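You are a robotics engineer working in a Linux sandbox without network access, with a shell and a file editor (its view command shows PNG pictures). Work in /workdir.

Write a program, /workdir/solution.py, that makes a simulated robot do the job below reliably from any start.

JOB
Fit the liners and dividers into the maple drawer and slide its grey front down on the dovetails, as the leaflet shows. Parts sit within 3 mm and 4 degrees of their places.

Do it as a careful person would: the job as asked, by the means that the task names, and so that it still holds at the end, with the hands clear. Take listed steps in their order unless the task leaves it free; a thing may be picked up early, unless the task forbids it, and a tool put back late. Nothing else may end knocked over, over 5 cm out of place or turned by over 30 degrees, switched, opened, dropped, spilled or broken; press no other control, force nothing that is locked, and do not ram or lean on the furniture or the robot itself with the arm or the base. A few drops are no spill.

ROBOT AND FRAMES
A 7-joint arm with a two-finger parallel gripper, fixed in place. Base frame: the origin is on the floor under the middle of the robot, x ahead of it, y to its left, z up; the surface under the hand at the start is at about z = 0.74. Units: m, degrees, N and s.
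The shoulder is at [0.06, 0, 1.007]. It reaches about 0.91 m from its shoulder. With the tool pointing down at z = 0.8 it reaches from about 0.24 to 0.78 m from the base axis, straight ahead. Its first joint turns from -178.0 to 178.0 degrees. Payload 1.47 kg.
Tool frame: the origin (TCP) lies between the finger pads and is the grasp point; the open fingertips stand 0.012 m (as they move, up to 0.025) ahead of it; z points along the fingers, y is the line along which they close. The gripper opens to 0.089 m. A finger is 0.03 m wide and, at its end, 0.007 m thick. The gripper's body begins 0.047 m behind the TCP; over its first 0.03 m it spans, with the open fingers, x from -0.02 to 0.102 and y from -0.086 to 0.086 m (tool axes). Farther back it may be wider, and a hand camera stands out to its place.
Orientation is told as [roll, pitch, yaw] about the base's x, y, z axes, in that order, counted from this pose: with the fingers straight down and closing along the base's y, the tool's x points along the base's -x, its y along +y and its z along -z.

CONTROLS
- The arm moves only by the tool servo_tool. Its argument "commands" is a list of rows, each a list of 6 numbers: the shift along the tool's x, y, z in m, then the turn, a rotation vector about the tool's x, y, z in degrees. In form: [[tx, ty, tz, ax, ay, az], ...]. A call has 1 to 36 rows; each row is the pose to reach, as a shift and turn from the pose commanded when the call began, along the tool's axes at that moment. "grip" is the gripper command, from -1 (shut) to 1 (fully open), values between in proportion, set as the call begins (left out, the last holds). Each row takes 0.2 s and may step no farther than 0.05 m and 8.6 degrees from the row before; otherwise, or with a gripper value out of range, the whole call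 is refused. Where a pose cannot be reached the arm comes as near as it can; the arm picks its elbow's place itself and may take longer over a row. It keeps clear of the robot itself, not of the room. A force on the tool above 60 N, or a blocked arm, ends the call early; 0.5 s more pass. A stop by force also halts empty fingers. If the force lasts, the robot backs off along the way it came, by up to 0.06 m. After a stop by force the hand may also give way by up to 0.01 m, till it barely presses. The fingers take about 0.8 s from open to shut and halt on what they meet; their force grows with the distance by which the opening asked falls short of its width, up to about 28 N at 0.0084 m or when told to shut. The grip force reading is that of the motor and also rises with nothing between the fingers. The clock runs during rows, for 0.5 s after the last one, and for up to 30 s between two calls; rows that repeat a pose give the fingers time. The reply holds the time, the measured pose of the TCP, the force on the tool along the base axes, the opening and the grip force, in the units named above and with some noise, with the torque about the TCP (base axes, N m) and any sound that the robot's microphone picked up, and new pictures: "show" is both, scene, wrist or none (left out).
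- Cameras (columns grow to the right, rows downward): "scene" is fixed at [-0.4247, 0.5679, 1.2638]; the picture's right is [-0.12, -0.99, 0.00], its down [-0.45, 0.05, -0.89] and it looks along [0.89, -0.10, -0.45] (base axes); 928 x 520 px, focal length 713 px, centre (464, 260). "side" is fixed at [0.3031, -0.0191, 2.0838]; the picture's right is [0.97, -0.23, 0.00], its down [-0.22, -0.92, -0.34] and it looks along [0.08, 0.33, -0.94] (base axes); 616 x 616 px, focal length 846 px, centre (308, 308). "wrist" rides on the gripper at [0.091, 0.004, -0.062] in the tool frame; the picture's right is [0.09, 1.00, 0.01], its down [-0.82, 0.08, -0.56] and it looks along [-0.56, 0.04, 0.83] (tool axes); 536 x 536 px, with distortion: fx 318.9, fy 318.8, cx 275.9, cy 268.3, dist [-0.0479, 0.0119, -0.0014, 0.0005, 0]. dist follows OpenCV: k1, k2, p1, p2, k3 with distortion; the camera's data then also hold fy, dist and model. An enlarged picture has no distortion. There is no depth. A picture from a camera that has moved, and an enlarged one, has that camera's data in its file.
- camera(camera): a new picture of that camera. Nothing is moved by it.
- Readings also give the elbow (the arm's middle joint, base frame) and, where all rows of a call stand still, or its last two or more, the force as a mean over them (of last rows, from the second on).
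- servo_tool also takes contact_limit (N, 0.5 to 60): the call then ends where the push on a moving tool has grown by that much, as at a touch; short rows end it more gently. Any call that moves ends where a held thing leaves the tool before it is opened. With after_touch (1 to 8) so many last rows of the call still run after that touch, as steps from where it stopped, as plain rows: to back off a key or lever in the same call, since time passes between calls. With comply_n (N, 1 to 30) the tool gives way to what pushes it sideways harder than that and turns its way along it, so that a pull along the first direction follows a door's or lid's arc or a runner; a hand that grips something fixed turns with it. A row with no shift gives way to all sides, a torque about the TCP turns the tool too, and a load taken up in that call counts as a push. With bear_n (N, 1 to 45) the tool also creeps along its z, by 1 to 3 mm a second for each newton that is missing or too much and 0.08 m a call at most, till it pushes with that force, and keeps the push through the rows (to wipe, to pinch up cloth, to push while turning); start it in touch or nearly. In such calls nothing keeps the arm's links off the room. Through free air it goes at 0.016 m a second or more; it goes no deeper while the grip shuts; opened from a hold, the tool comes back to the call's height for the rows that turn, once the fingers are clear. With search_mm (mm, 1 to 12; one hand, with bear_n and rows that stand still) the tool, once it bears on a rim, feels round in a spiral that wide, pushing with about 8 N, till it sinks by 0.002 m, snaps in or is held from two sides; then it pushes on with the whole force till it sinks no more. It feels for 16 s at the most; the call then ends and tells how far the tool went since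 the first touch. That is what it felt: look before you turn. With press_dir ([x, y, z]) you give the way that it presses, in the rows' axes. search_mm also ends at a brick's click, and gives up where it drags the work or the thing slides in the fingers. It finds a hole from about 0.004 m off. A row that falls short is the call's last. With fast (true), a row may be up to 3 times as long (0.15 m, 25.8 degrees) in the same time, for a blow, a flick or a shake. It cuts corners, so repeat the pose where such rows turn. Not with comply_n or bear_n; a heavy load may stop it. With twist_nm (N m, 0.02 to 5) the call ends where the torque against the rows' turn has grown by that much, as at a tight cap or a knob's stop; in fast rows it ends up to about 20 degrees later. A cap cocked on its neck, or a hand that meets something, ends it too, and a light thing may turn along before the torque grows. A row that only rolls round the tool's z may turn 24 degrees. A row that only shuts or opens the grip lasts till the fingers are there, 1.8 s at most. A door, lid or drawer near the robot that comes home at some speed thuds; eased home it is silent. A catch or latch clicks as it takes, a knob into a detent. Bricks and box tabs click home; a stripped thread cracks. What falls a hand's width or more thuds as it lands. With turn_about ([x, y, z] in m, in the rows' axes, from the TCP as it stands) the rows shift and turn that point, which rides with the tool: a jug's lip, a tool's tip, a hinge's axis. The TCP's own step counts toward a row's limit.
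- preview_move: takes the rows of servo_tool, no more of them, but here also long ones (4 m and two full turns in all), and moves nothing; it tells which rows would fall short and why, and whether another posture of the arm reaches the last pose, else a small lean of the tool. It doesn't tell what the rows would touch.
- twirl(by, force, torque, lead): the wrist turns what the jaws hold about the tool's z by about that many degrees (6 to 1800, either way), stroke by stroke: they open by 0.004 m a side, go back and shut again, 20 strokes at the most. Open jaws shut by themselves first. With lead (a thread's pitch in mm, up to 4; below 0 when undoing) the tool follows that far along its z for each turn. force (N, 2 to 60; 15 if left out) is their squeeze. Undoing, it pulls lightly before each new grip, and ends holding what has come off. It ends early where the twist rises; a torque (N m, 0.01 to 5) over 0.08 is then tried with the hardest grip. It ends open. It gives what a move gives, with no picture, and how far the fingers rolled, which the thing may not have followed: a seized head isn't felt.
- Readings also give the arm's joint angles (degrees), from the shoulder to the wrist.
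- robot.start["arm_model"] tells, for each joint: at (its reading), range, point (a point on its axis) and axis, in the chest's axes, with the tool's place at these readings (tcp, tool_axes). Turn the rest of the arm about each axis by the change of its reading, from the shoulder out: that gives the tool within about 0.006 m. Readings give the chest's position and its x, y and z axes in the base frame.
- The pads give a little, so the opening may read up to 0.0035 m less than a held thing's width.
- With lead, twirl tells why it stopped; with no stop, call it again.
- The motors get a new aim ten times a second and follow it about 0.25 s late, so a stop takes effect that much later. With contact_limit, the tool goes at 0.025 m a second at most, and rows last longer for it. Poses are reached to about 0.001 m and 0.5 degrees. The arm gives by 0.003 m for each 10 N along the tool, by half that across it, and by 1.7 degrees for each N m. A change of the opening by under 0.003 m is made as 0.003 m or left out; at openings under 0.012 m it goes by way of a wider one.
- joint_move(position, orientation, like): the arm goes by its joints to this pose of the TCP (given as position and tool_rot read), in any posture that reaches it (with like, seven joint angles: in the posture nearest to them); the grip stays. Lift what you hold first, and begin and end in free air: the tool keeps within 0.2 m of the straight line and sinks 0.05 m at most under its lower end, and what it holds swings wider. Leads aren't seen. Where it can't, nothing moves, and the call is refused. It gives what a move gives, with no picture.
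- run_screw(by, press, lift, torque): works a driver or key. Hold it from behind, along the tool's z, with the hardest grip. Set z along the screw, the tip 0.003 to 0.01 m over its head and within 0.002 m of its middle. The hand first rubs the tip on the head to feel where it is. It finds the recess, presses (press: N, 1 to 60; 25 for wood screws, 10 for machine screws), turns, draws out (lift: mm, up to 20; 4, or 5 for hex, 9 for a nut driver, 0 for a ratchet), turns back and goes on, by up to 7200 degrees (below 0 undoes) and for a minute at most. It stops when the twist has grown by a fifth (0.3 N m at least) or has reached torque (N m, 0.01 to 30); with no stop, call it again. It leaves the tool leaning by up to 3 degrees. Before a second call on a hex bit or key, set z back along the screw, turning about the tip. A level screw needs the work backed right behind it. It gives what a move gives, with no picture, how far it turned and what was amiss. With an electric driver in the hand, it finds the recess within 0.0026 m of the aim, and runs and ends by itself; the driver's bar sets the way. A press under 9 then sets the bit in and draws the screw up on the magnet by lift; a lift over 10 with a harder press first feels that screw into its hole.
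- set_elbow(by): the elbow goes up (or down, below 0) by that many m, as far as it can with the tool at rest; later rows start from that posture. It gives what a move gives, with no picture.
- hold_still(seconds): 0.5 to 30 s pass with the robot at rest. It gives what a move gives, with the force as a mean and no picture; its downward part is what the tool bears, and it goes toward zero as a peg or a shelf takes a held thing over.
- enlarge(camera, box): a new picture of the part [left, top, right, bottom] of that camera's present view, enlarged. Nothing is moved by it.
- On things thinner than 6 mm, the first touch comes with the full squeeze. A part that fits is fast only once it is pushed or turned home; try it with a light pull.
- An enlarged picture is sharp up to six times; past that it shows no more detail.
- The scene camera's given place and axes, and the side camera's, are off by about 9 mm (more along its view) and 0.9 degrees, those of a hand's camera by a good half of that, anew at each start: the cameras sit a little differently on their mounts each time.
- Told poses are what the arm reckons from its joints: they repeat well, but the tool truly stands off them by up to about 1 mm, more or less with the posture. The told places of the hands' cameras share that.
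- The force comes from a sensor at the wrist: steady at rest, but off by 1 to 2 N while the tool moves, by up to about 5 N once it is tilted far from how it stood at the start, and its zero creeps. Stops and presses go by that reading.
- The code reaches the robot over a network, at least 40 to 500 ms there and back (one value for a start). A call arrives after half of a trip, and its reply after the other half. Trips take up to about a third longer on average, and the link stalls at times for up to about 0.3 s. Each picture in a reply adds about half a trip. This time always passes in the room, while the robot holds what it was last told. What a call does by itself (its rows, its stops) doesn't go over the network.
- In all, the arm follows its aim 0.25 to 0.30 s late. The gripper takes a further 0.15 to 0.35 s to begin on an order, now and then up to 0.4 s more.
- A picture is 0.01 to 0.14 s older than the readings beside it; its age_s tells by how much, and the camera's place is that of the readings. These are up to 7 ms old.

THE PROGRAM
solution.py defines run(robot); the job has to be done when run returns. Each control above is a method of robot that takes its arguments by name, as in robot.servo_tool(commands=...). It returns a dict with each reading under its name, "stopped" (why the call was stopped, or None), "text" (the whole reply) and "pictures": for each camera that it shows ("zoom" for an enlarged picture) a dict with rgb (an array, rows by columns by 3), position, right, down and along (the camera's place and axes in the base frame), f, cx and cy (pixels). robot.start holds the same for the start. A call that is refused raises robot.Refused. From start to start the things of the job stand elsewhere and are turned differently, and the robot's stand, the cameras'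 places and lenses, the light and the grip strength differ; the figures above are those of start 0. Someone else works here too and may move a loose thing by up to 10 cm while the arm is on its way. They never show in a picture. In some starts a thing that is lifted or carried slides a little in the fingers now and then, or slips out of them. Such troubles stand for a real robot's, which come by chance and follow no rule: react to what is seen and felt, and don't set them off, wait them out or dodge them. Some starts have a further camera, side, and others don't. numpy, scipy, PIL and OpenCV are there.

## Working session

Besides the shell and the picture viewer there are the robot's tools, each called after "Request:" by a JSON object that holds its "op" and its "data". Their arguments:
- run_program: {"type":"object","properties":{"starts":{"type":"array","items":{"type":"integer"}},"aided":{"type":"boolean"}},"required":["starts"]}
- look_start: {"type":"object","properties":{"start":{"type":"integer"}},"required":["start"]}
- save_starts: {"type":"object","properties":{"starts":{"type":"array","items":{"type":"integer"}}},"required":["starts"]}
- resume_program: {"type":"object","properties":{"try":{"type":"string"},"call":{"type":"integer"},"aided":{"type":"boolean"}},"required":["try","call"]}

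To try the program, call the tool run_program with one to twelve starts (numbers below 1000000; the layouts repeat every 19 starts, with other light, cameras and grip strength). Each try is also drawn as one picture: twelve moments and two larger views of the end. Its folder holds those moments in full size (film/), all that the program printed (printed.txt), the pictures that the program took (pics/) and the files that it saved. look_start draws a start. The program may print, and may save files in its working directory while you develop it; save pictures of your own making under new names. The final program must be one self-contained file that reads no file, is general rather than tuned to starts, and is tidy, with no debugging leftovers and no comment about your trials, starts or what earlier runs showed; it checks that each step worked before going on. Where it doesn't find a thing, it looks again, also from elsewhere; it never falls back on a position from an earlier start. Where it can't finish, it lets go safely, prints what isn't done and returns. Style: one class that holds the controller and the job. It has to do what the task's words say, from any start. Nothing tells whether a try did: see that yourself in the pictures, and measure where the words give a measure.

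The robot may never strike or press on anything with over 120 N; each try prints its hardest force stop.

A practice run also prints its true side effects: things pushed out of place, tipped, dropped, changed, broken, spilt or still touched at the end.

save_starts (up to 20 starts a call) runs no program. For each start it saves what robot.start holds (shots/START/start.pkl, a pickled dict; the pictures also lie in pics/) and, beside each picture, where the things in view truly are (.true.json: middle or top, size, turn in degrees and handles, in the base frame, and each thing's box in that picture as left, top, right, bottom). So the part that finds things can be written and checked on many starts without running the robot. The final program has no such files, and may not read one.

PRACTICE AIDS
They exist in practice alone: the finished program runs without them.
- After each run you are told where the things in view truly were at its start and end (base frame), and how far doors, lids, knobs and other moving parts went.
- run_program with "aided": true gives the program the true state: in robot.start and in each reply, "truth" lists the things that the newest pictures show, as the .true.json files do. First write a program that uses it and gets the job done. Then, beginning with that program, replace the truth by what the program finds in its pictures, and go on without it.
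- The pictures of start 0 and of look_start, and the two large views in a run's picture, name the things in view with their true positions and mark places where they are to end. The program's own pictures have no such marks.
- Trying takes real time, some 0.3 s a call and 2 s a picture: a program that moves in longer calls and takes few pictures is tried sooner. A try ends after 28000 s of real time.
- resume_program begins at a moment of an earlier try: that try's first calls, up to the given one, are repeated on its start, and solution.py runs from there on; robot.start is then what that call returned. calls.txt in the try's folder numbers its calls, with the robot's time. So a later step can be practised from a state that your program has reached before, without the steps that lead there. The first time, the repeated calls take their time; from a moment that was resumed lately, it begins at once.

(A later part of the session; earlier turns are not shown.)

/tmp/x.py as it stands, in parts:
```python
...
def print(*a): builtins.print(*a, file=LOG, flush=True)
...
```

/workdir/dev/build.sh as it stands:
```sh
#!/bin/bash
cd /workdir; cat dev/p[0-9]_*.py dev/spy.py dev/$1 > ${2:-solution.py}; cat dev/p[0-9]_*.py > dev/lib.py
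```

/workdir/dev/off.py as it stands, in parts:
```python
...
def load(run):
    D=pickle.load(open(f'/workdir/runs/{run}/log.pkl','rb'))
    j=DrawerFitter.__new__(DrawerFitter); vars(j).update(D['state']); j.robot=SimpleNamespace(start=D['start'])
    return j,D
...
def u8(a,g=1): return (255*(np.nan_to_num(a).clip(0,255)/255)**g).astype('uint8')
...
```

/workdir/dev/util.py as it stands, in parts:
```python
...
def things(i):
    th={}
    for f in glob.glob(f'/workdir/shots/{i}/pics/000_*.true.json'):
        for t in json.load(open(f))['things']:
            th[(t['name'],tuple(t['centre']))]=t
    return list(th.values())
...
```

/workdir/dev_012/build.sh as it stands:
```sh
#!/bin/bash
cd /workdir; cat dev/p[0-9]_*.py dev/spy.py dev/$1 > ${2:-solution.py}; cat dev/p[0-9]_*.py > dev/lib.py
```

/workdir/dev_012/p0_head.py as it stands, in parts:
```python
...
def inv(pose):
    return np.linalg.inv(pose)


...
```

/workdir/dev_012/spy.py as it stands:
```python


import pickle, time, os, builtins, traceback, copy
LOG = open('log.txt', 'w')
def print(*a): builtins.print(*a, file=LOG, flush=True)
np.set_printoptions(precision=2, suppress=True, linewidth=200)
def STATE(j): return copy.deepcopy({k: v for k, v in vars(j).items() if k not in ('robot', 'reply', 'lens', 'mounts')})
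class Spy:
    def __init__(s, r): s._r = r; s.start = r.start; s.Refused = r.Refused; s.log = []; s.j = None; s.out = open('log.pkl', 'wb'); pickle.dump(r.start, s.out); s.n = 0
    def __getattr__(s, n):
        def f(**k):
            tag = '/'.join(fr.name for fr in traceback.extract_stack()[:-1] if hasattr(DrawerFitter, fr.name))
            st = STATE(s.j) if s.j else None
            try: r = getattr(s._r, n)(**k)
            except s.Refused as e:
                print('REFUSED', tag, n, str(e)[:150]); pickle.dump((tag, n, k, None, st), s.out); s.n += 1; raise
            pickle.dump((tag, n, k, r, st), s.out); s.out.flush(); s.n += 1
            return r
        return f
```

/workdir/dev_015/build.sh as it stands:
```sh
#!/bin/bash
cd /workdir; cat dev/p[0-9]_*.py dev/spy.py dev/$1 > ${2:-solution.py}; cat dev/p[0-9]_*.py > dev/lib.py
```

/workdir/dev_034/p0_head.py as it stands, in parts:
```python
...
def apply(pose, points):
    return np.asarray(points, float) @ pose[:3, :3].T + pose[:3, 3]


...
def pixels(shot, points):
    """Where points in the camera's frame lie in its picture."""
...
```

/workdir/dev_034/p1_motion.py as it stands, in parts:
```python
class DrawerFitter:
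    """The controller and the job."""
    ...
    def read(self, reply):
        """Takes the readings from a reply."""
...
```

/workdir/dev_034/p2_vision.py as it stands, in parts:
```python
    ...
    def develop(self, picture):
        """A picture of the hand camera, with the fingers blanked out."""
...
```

View /tmp/f71.png

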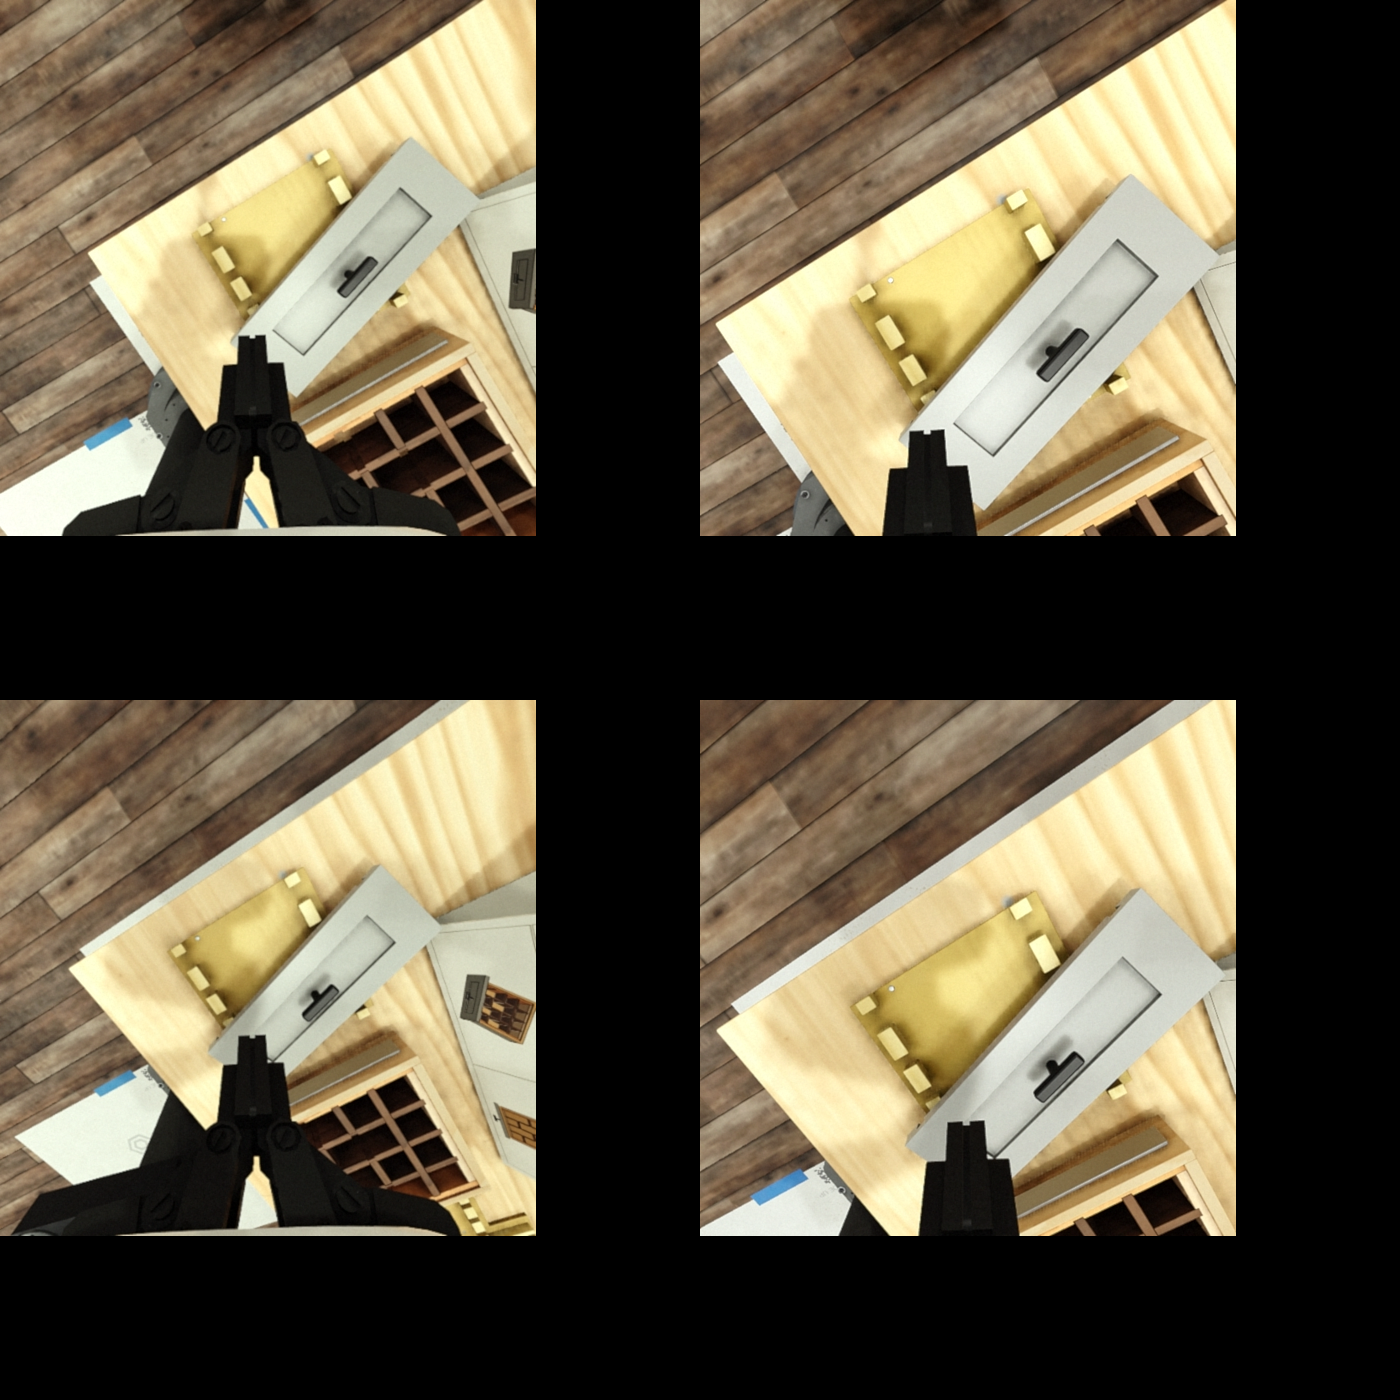

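```bash
cd /workdir/dev; ./build.sh tail_run.py /tmp/x.py; cat spy.py; cat ed.py; cat t_plan2.py | head -50; grep -n "def views" -A28 p[23]*.py | cut -d- -f3- ; ls ../runs | grep -E "^0(30|26|21|23)" | tr '\n' ' '
```

```text
import sys, pickle, time, os, builtins, traceback, copy
LOG = open('log.txt', 'w')
def print(*a): builtins.print(*a, file=LOG, flush=True)
np.set_printoptions(precision=2, suppress=True, linewidth=200)
def STATE(j): return copy.deepcopy({k: v for k, v in vars(j).items() if k not in ('robot', 'reply', 'lens', 'mounts') and not callable(v)})
class Spy:
    def __init__(s, r): s._r = r; s.start = r.start; s.Refused = r.Refused; s.log = []; s.j = None; s.out = open('log.pkl', 'wb'); pickle.dump(r.start, s.out); s.n = 0
    def __getattr__(s, n):
        def f(**k):
            tag = '/'.join(fr.name for fr in traceback.extract_stack()[:-1] if hasattr(DrawerFitter, fr.name))
            st = STATE(s.j) if s.j else None
            try: r = getattr(s._r, n)(**k)
            except s.Refused as e:
                print('REFUSED', tag, n, str(e)[:150]); pickle.dump((tag, n, k, None, st), s.out); s.n += 1; raise
            pickle.dump((tag, n, k, r, st), s.out); s.out.flush(); s.n += 1
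            return r
        return f
import re
def sub(f, a, b):
    s = open(f).read()
    if s.count(a) != 1: return print("FAILED", f, a[:60], s.count(a))
    open(f, 'w').write(s.replace(a, b))
def method(f, name, new):
    s = open(f).read()
    m = re.search(r'^    def ' + name + r'\(.*?(?=^    def |^    @|^    # |\Z)', s, re.S | re.M)
    open(f, 'w').write(s[:m.start()] + (new.strip('\n') + '\n\n' if new else '') + s[m.end():])
import sys,os,re; sys.path.insert(0,'/workdir/dev')
from t_cache import *
import lib
C=['013_24_0','014_22_2','014_25_0','014_28_1','014_35_2','014_36_1']+[h for h in HUNTS if re.match('019.*near|016_4_0570',h)]
for f in [c for c in C if re.search(sys.argv[1],c)][int(sys.argv[2])::2]:
    j,p,D,S,c=case(f); W=[]; lib.print=lambda *a: W.append(a[1])
    if not os.path.exists(f'/tmp/pose_{f}.npy'):
        G=j.spot(S,p.kind); np.save(f'/tmp/pose_{f}.npy',j.right_way_up(S,p.kind,G[0][1])); W.append('score %.2f'%G[0][0])
    M=np.load(f'/tmp/pose_{f}.npy'); t0=time.time()
    H=cv2.dilate(j.relief(), np.ones((3, 3))) + 0.5
    def stop(*a,**k): raise StopIteration
    j.travel=stop; res=[len(j.plan_rescue(H,p,M)),len(j.plan_rescue(H,p,M,-2))]; t1=time.time()
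    try: j.nudge(H,p,M)
    except StopIteration: pass
    print(f,p.kind[:5],apply(inv(j.bench),M[:3,3]).round(),'err %.0f'%np.linalg.norm(M[:3,3]-c),res,'drags',len(list(j.drags(H,p.kind,M))),*W,'%.0fs %.0fs'%(t1-t0,time.time()-t1),flush=True)
p2_vision.py:73:    def views(self, frame, spots, half):
        """Plain and enlarged pictures of a rectangle in a frame, from spots in that frame."""
        shots = []
        self.rise(LOW + self.headroom)
        for spot in np.add(spots, (0, 0, self.headroom)):
            if self.go_to_see(apply(frame, spot), apply(frame, lattice(half[0] + 15, half[1] + 5))):
                shots += [self.snap(), self.zoom(apply(frame, lattice(*half)))]
        if not shots:
            raise RuntimeError("the camera could not be taken there")
        return shots

    def colours(self, shot, points):
        """The colours at points in the base frame, not a number where they can't be seen."""
        seen = pixels(shot, apply(inv(shot.told @ self.correction), points)).astype(np.float32)
        flat = seen.reshape(-1, seen.shape[-2], 2)
        found = cv2.remap(shot.image, flat, None, cv2.INTER_CUBIC, borderValue=(np.nan,) * 3)
        return np.maximum(found, 0).reshape(seen.shape[:-1] + (3,))

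    def plan_view(self, shot, frame, half, cell):
        """A picture laid onto the xy plane of a frame: rows along y, columns along x."""
        x, y = np.meshgrid(*(cell * np.arange(-n, n + 1) for n in half))
        return self.colours(shot, apply(frame, np.dstack([x, y, 0 * x])))

    def edge_maps(self, shots, frame, half, cell):
        """How clearly (0 to 1) the shots show an edge across x and across y in a plane."""
        total, count = 0.0, 0.0
        for shot in shots:
            view = np.log(self.plan_view(shot, frame, half, cell) + 20)
            view = cv2.GaussianBlur(view, (3, 3), 0.7)
021_start50 021_start51 021_start52 021_start53 021_start54 021_start55 021_start56 021_start57 021_start58 021_start59 021_start60 021_start61 023_start81 023_start82 023_start83 023_start84 023_start85 023_start86 023_start87 023_start88 023_start89 023_start91 023_start92 023_start96 026_start0 026_start1 026_start11 026_start14 026_start16 026_start3 026_start6 026_start8 030_start40 030_start41 030_start48 030_start49 030_start53 030_start57 030_start58 030_start65 030_start81 030_start82 030_start84 030_start87 
```

```bash
cd /workdir/dev; cat > t_.py <<'E'
from off import *
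ims=[]
for run in ('030_start87','030_start40','030_start57'):
    f=open(f'/workdir/runs/{run}/log.pkl','rb'); st=pickle.load(f); j=DrawerFitter(SimpleNamespace(start=st)); n=0; pics=[]; W=[]
    while True:
        try: t,c,kw,r,s=pickle.load(f)
        except Exception: break
        if r and r.get('pictures') and not (s['parts'] and s['parts'][-1].astray) and not (s['parts'] and s['parts'][-1].seat is not None): pics.append(r)
        if s['parts'] and s['parts'][-1].astray and 'poise' in t: W.append((n,s['held'] is not None,r.get('mean force')[2]))
        last=s; n+=1
    vars(j).update(last); P=j.parts[-1].home; print(run,j.scale,W)
    best=[]
    for r in pics:
        if 'position' in r: j.read(r)
        sh=j.develop(list(r['pictures'].values())[0]); e=apply(inv(P),sh.told[:3,3])
        X,Z=np.meshgrid(np.arange(-160,160,.25),np.arange(10,-110,-.25))
        for side in (1,-1):
            if e[1]*side<60: continue
            pts=apply(P,np.stack([X,0*X+9*side,Z],-1)*j.scale); px=pixels(sh,apply(inv(sh.told@j.correction),pts)).astype('float32')
            im=cv2.remap(sh.image,px,None,cv2.INTER_LINEAR); ok=(np.nan_to_num(im).sum(-1)>0).mean()
            res=norm(px[0,640]-px[-1,640]); best.append((side,res*ok**4*(ok>.6),u8(im,.8)))
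    for side in (1,-1):
        b=sorted([b for b in best if b[0]==side],key=lambda b:-b[1])
        if b and b[0][1]>0: ims.append(b[0][2])
cv2.imwrite('/tmp/a.png',np.vstack(ims[:4])[...,::-1])
E
python3 t_.py
```

```text
030_start87 0.9606153302990968 [(420, False, -0.52), (428, True, -3.0)]
030_start40 0.9792481700023747 [(412, False, 0.35), (420, True, -2.27)]
030_start57 1.0262461665900662 [(497, False, -0.16), (505, True, -4.88), (525, False, 0.07)]
```

View /tmp/a.png

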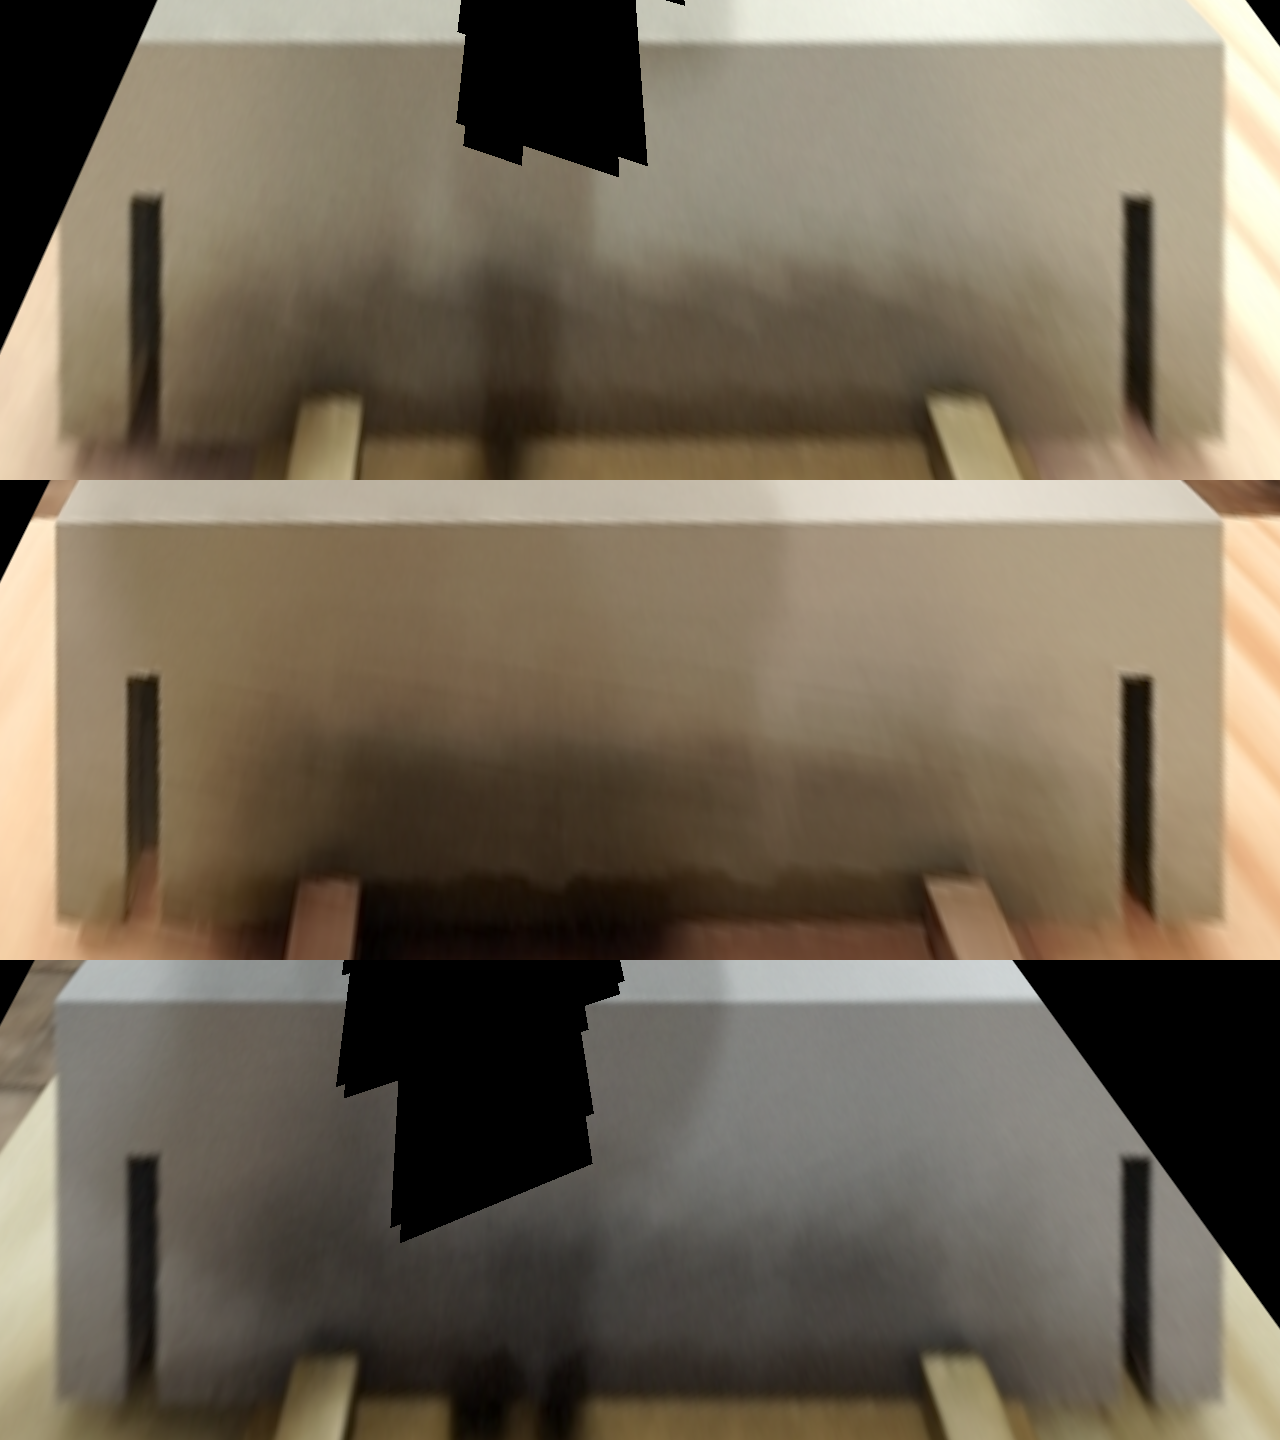

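```bash
cd /workdir/dev; cat > t_.py <<'E'
from off import *
print([t for t in things(0) if 'front' in t['name']][0])
ims=[]
for run in ('030_start87','030_start40','030_start57'):
    f=open(f'/workdir/runs/{run}/log.pkl','rb'); st=pickle.load(f); j=DrawerFitter(SimpleNamespace(start=st)); n=0; pics=[]
    while True:
        try: t,c,kw,r,s=pickle.load(f)
        except Exception: break
        if r and r.get('pictures') and not (s['parts'] and (s['parts'][-1].astray and 'sight' not in t or s['parts'][-1].seat is not None)): pics.append(r)
        last=s; n+=1
    vars(j).update(last); P=j.parts[-1].home
    best=[]
    for r in pics:
        if 'position' in r: j.read(r)
        sh=j.develop(list(r['pictures'].values())[0]); e=apply(inv(P),sh.told[:3,3])
        X,Y=np.meshgrid(np.arange(-40,40,.125),np.arange(0,-60,-.125))
        if e[1]>5: continue
        pts=apply(P,np.stack([X,Y,0*X-50.6],-1)*j.scale); px=pixels(sh,apply(inv(sh.told@j.correction),pts)).astype('float32')
        im=cv2.remap(sh.image,px,None,cv2.INTER_CUBIC); ok=(np.nan_to_num(im).sum(-1)>0).mean()
        res=norm(px[0,320]-px[-1,320]); best.append((res*ok**4*(ok>.9),u8(im,.6),e))
    b=sorted(best,key=lambda b:-b[0])[:2]; print([x[2].round() for x in b])
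    ims.append(np.hstack([b[0][1],b[-1][1]]))
cv2.imwrite('/tmp/a.png',np.vstack(ims[:2])[...,::-1])
E
python3 t_.py; grep -n "def go_to_see" -B22 -A24 p[123]*.py | cut -d- -f3-
```

```text
{'name': 'grey drawer front', 'centre': [0.19, 0.721, 0.798], 'size': [0.301, 0.047, 0.104], 'yaw': -139.0, 'tilt': 0, 'foot_top_z': [0.746, 0.85], 'box': [170, 304, 360, 510]}
[array([-35.,  -4., 179.]), array([ 15., -59., 179.])]
[array([ 10., -78., 178.]), array([-40., -25., 178.])]
[array([ 34., -81., 176.]), array([-18., -26., 175.])]
        told = shift(*(1000 * np.array(picture["position"])))
        axes = np.array([picture["right"], picture["down"], picture["along"]]).T
        told[:3, :3] = Rotation.from_matrix(axes).as_matrix()
        return SimpleNamespace(
            told=told, focal=np.array([picture["f"], picture.get("fy", picture["f"])]),
            centre=np.array([picture["cx"], picture["cy"]]) - 0.5,
            dist=np.array(picture.get("dist", np.zeros(5)), float),
            size=np.array(picture["rgb"].shape[1::-1]), image=picture["rgb"].astype(np.float32))

    def hidden_by_hand(self, rays):
        """Which rays of the hand camera end on the fingers."""
        camera = self.mount @ self.correction
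        rays = rays @ camera[:3, :3].T
        spare = 1.5 if self.calibrated else 8.0
        hidden = np.zeros(rays.shape[:-1], bool)
        for x, y, top, tip in FINGER_BOXES:
            for side in (1, -1):
                near, far = side * (self.opening / 2 - spare), side * (self.opening / 2 + y + spare)
                hidden |= ray_hits(camera[:3, 3], rays, (-x - spare, near, top),
                                   (x + spare, far, tip + spare))
        return hidden

p2_vision.py:29:    def go_to_see(self, place, points):
        """Takes the camera to a place, turned so that it sees as many of the points as it can."""
        def cost(pose):
            joints, awkward = self.posture(pose)
            rays = apply(inv(pose @ self.mount @ self.correction), points)
            seen = pixels(self.lens, rays)
            outside = ((seen < 12) | (seen > self.lens.size - 12)).any(axis=1)
            lost = outside | self.hidden_by_hand(rays)
            return awkward + 60 * lost.mean() + np.abs(joints - self.joints).max() / 60
        poses = [self.viewpoint(place, heading(place) + side, lean)
                 for side in range(-160, 161, 20) for lean in (0, 12, 24)]
        poses = [pose for pose in poses if self.leaflet_gap(shift(z=-40) @ pose) > SPARE]
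        return any(self.swing(pose) for pose in sorted(poses, key=cost)[:3])

    def develop(self, picture):
        """A picture of the hand camera, with the fingers blanked out."""
        shot = self.describe(picture)
        shot.tool = shot.told @ inv(self.mount)
        grid = np.stack(np.meshgrid(*(np.arange(1.5, n, 4) for n in shot.size)), axis=-1)
        hidden = self.hidden_by_hand(rays_through(shot, grid))
        hidden = cv2.resize(hidden.astype(np.float32), tuple(int(n) for n in shot.size)) > 0
        if not self.calibrated:
            hidden &= cv2.erode(shot.image.max(axis=2), np.ones((7, 7))) < 60
        shot.image[hidden] = np.nan
        return shot
```

View /tmp/a.png

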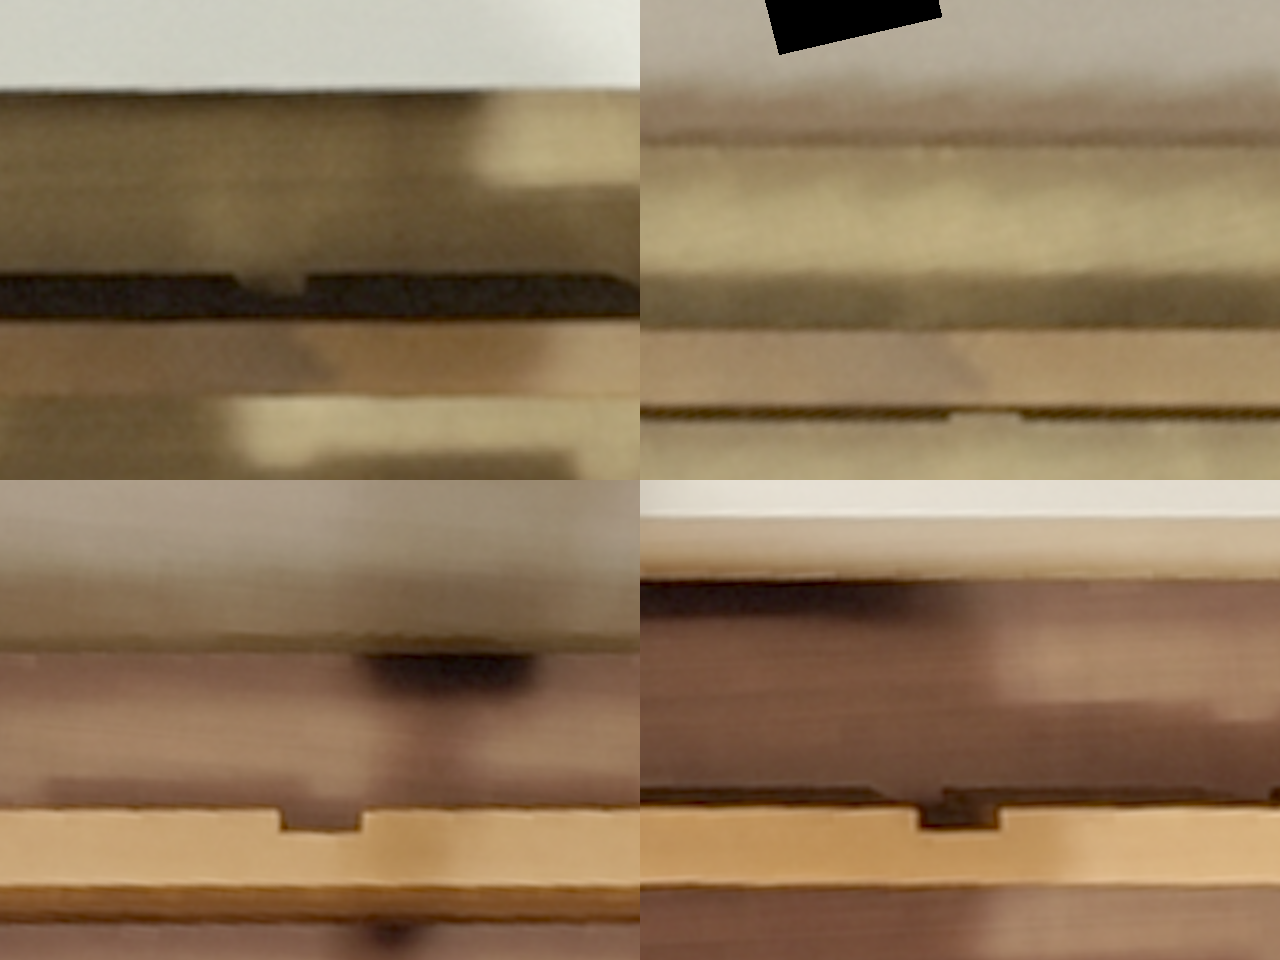

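```bash
cd /workdir; python3 - <<'E'
import cv2,numpy as np
a=cv2.imread('runs/034_start71/pics/666_zoom.png')[305:405,313:413]; b=cv2.imread('runs/034_start71/pics/669_zoom.png')[327:427,308:408]
im=np.hstack([a,b]); im=(255*(im/255)**.5).astype('uint8')
cv2.imwrite('/tmp/a.png',cv2.resize(im,None,fx=5,fy=5,interpolation=cv2.INTER_CUBIC))
E
grep -n "HANDLE" dev/p*.py | cut -c1-170; grep -n "home" dev/p3_survey.py
```

```text
dev/p0_head.py:42:HANDLE = (25.0, -30.5, -50.6)  # Half its length, and its y and z on the front.
dev/p3_survey.py:207:        bars = self.scale * np.array([[(x + aside, *HANDLE[1:]) for x in np.linspace(-12, 12, 9)]
dev/p5_stray.py:26:        handle = self.place(self.parts[-1]) @ shift(0, *(self.scale * np.array(HANDLE[1:])))
dev/p5_stray.py:28:        blocks.append((handle, (0, HANDLE[0], 0, 8, 5)))
201:            parts.append(SimpleNamespace(kind=kind, pose=pose, home=pose, astray=agree < 0.8,
```

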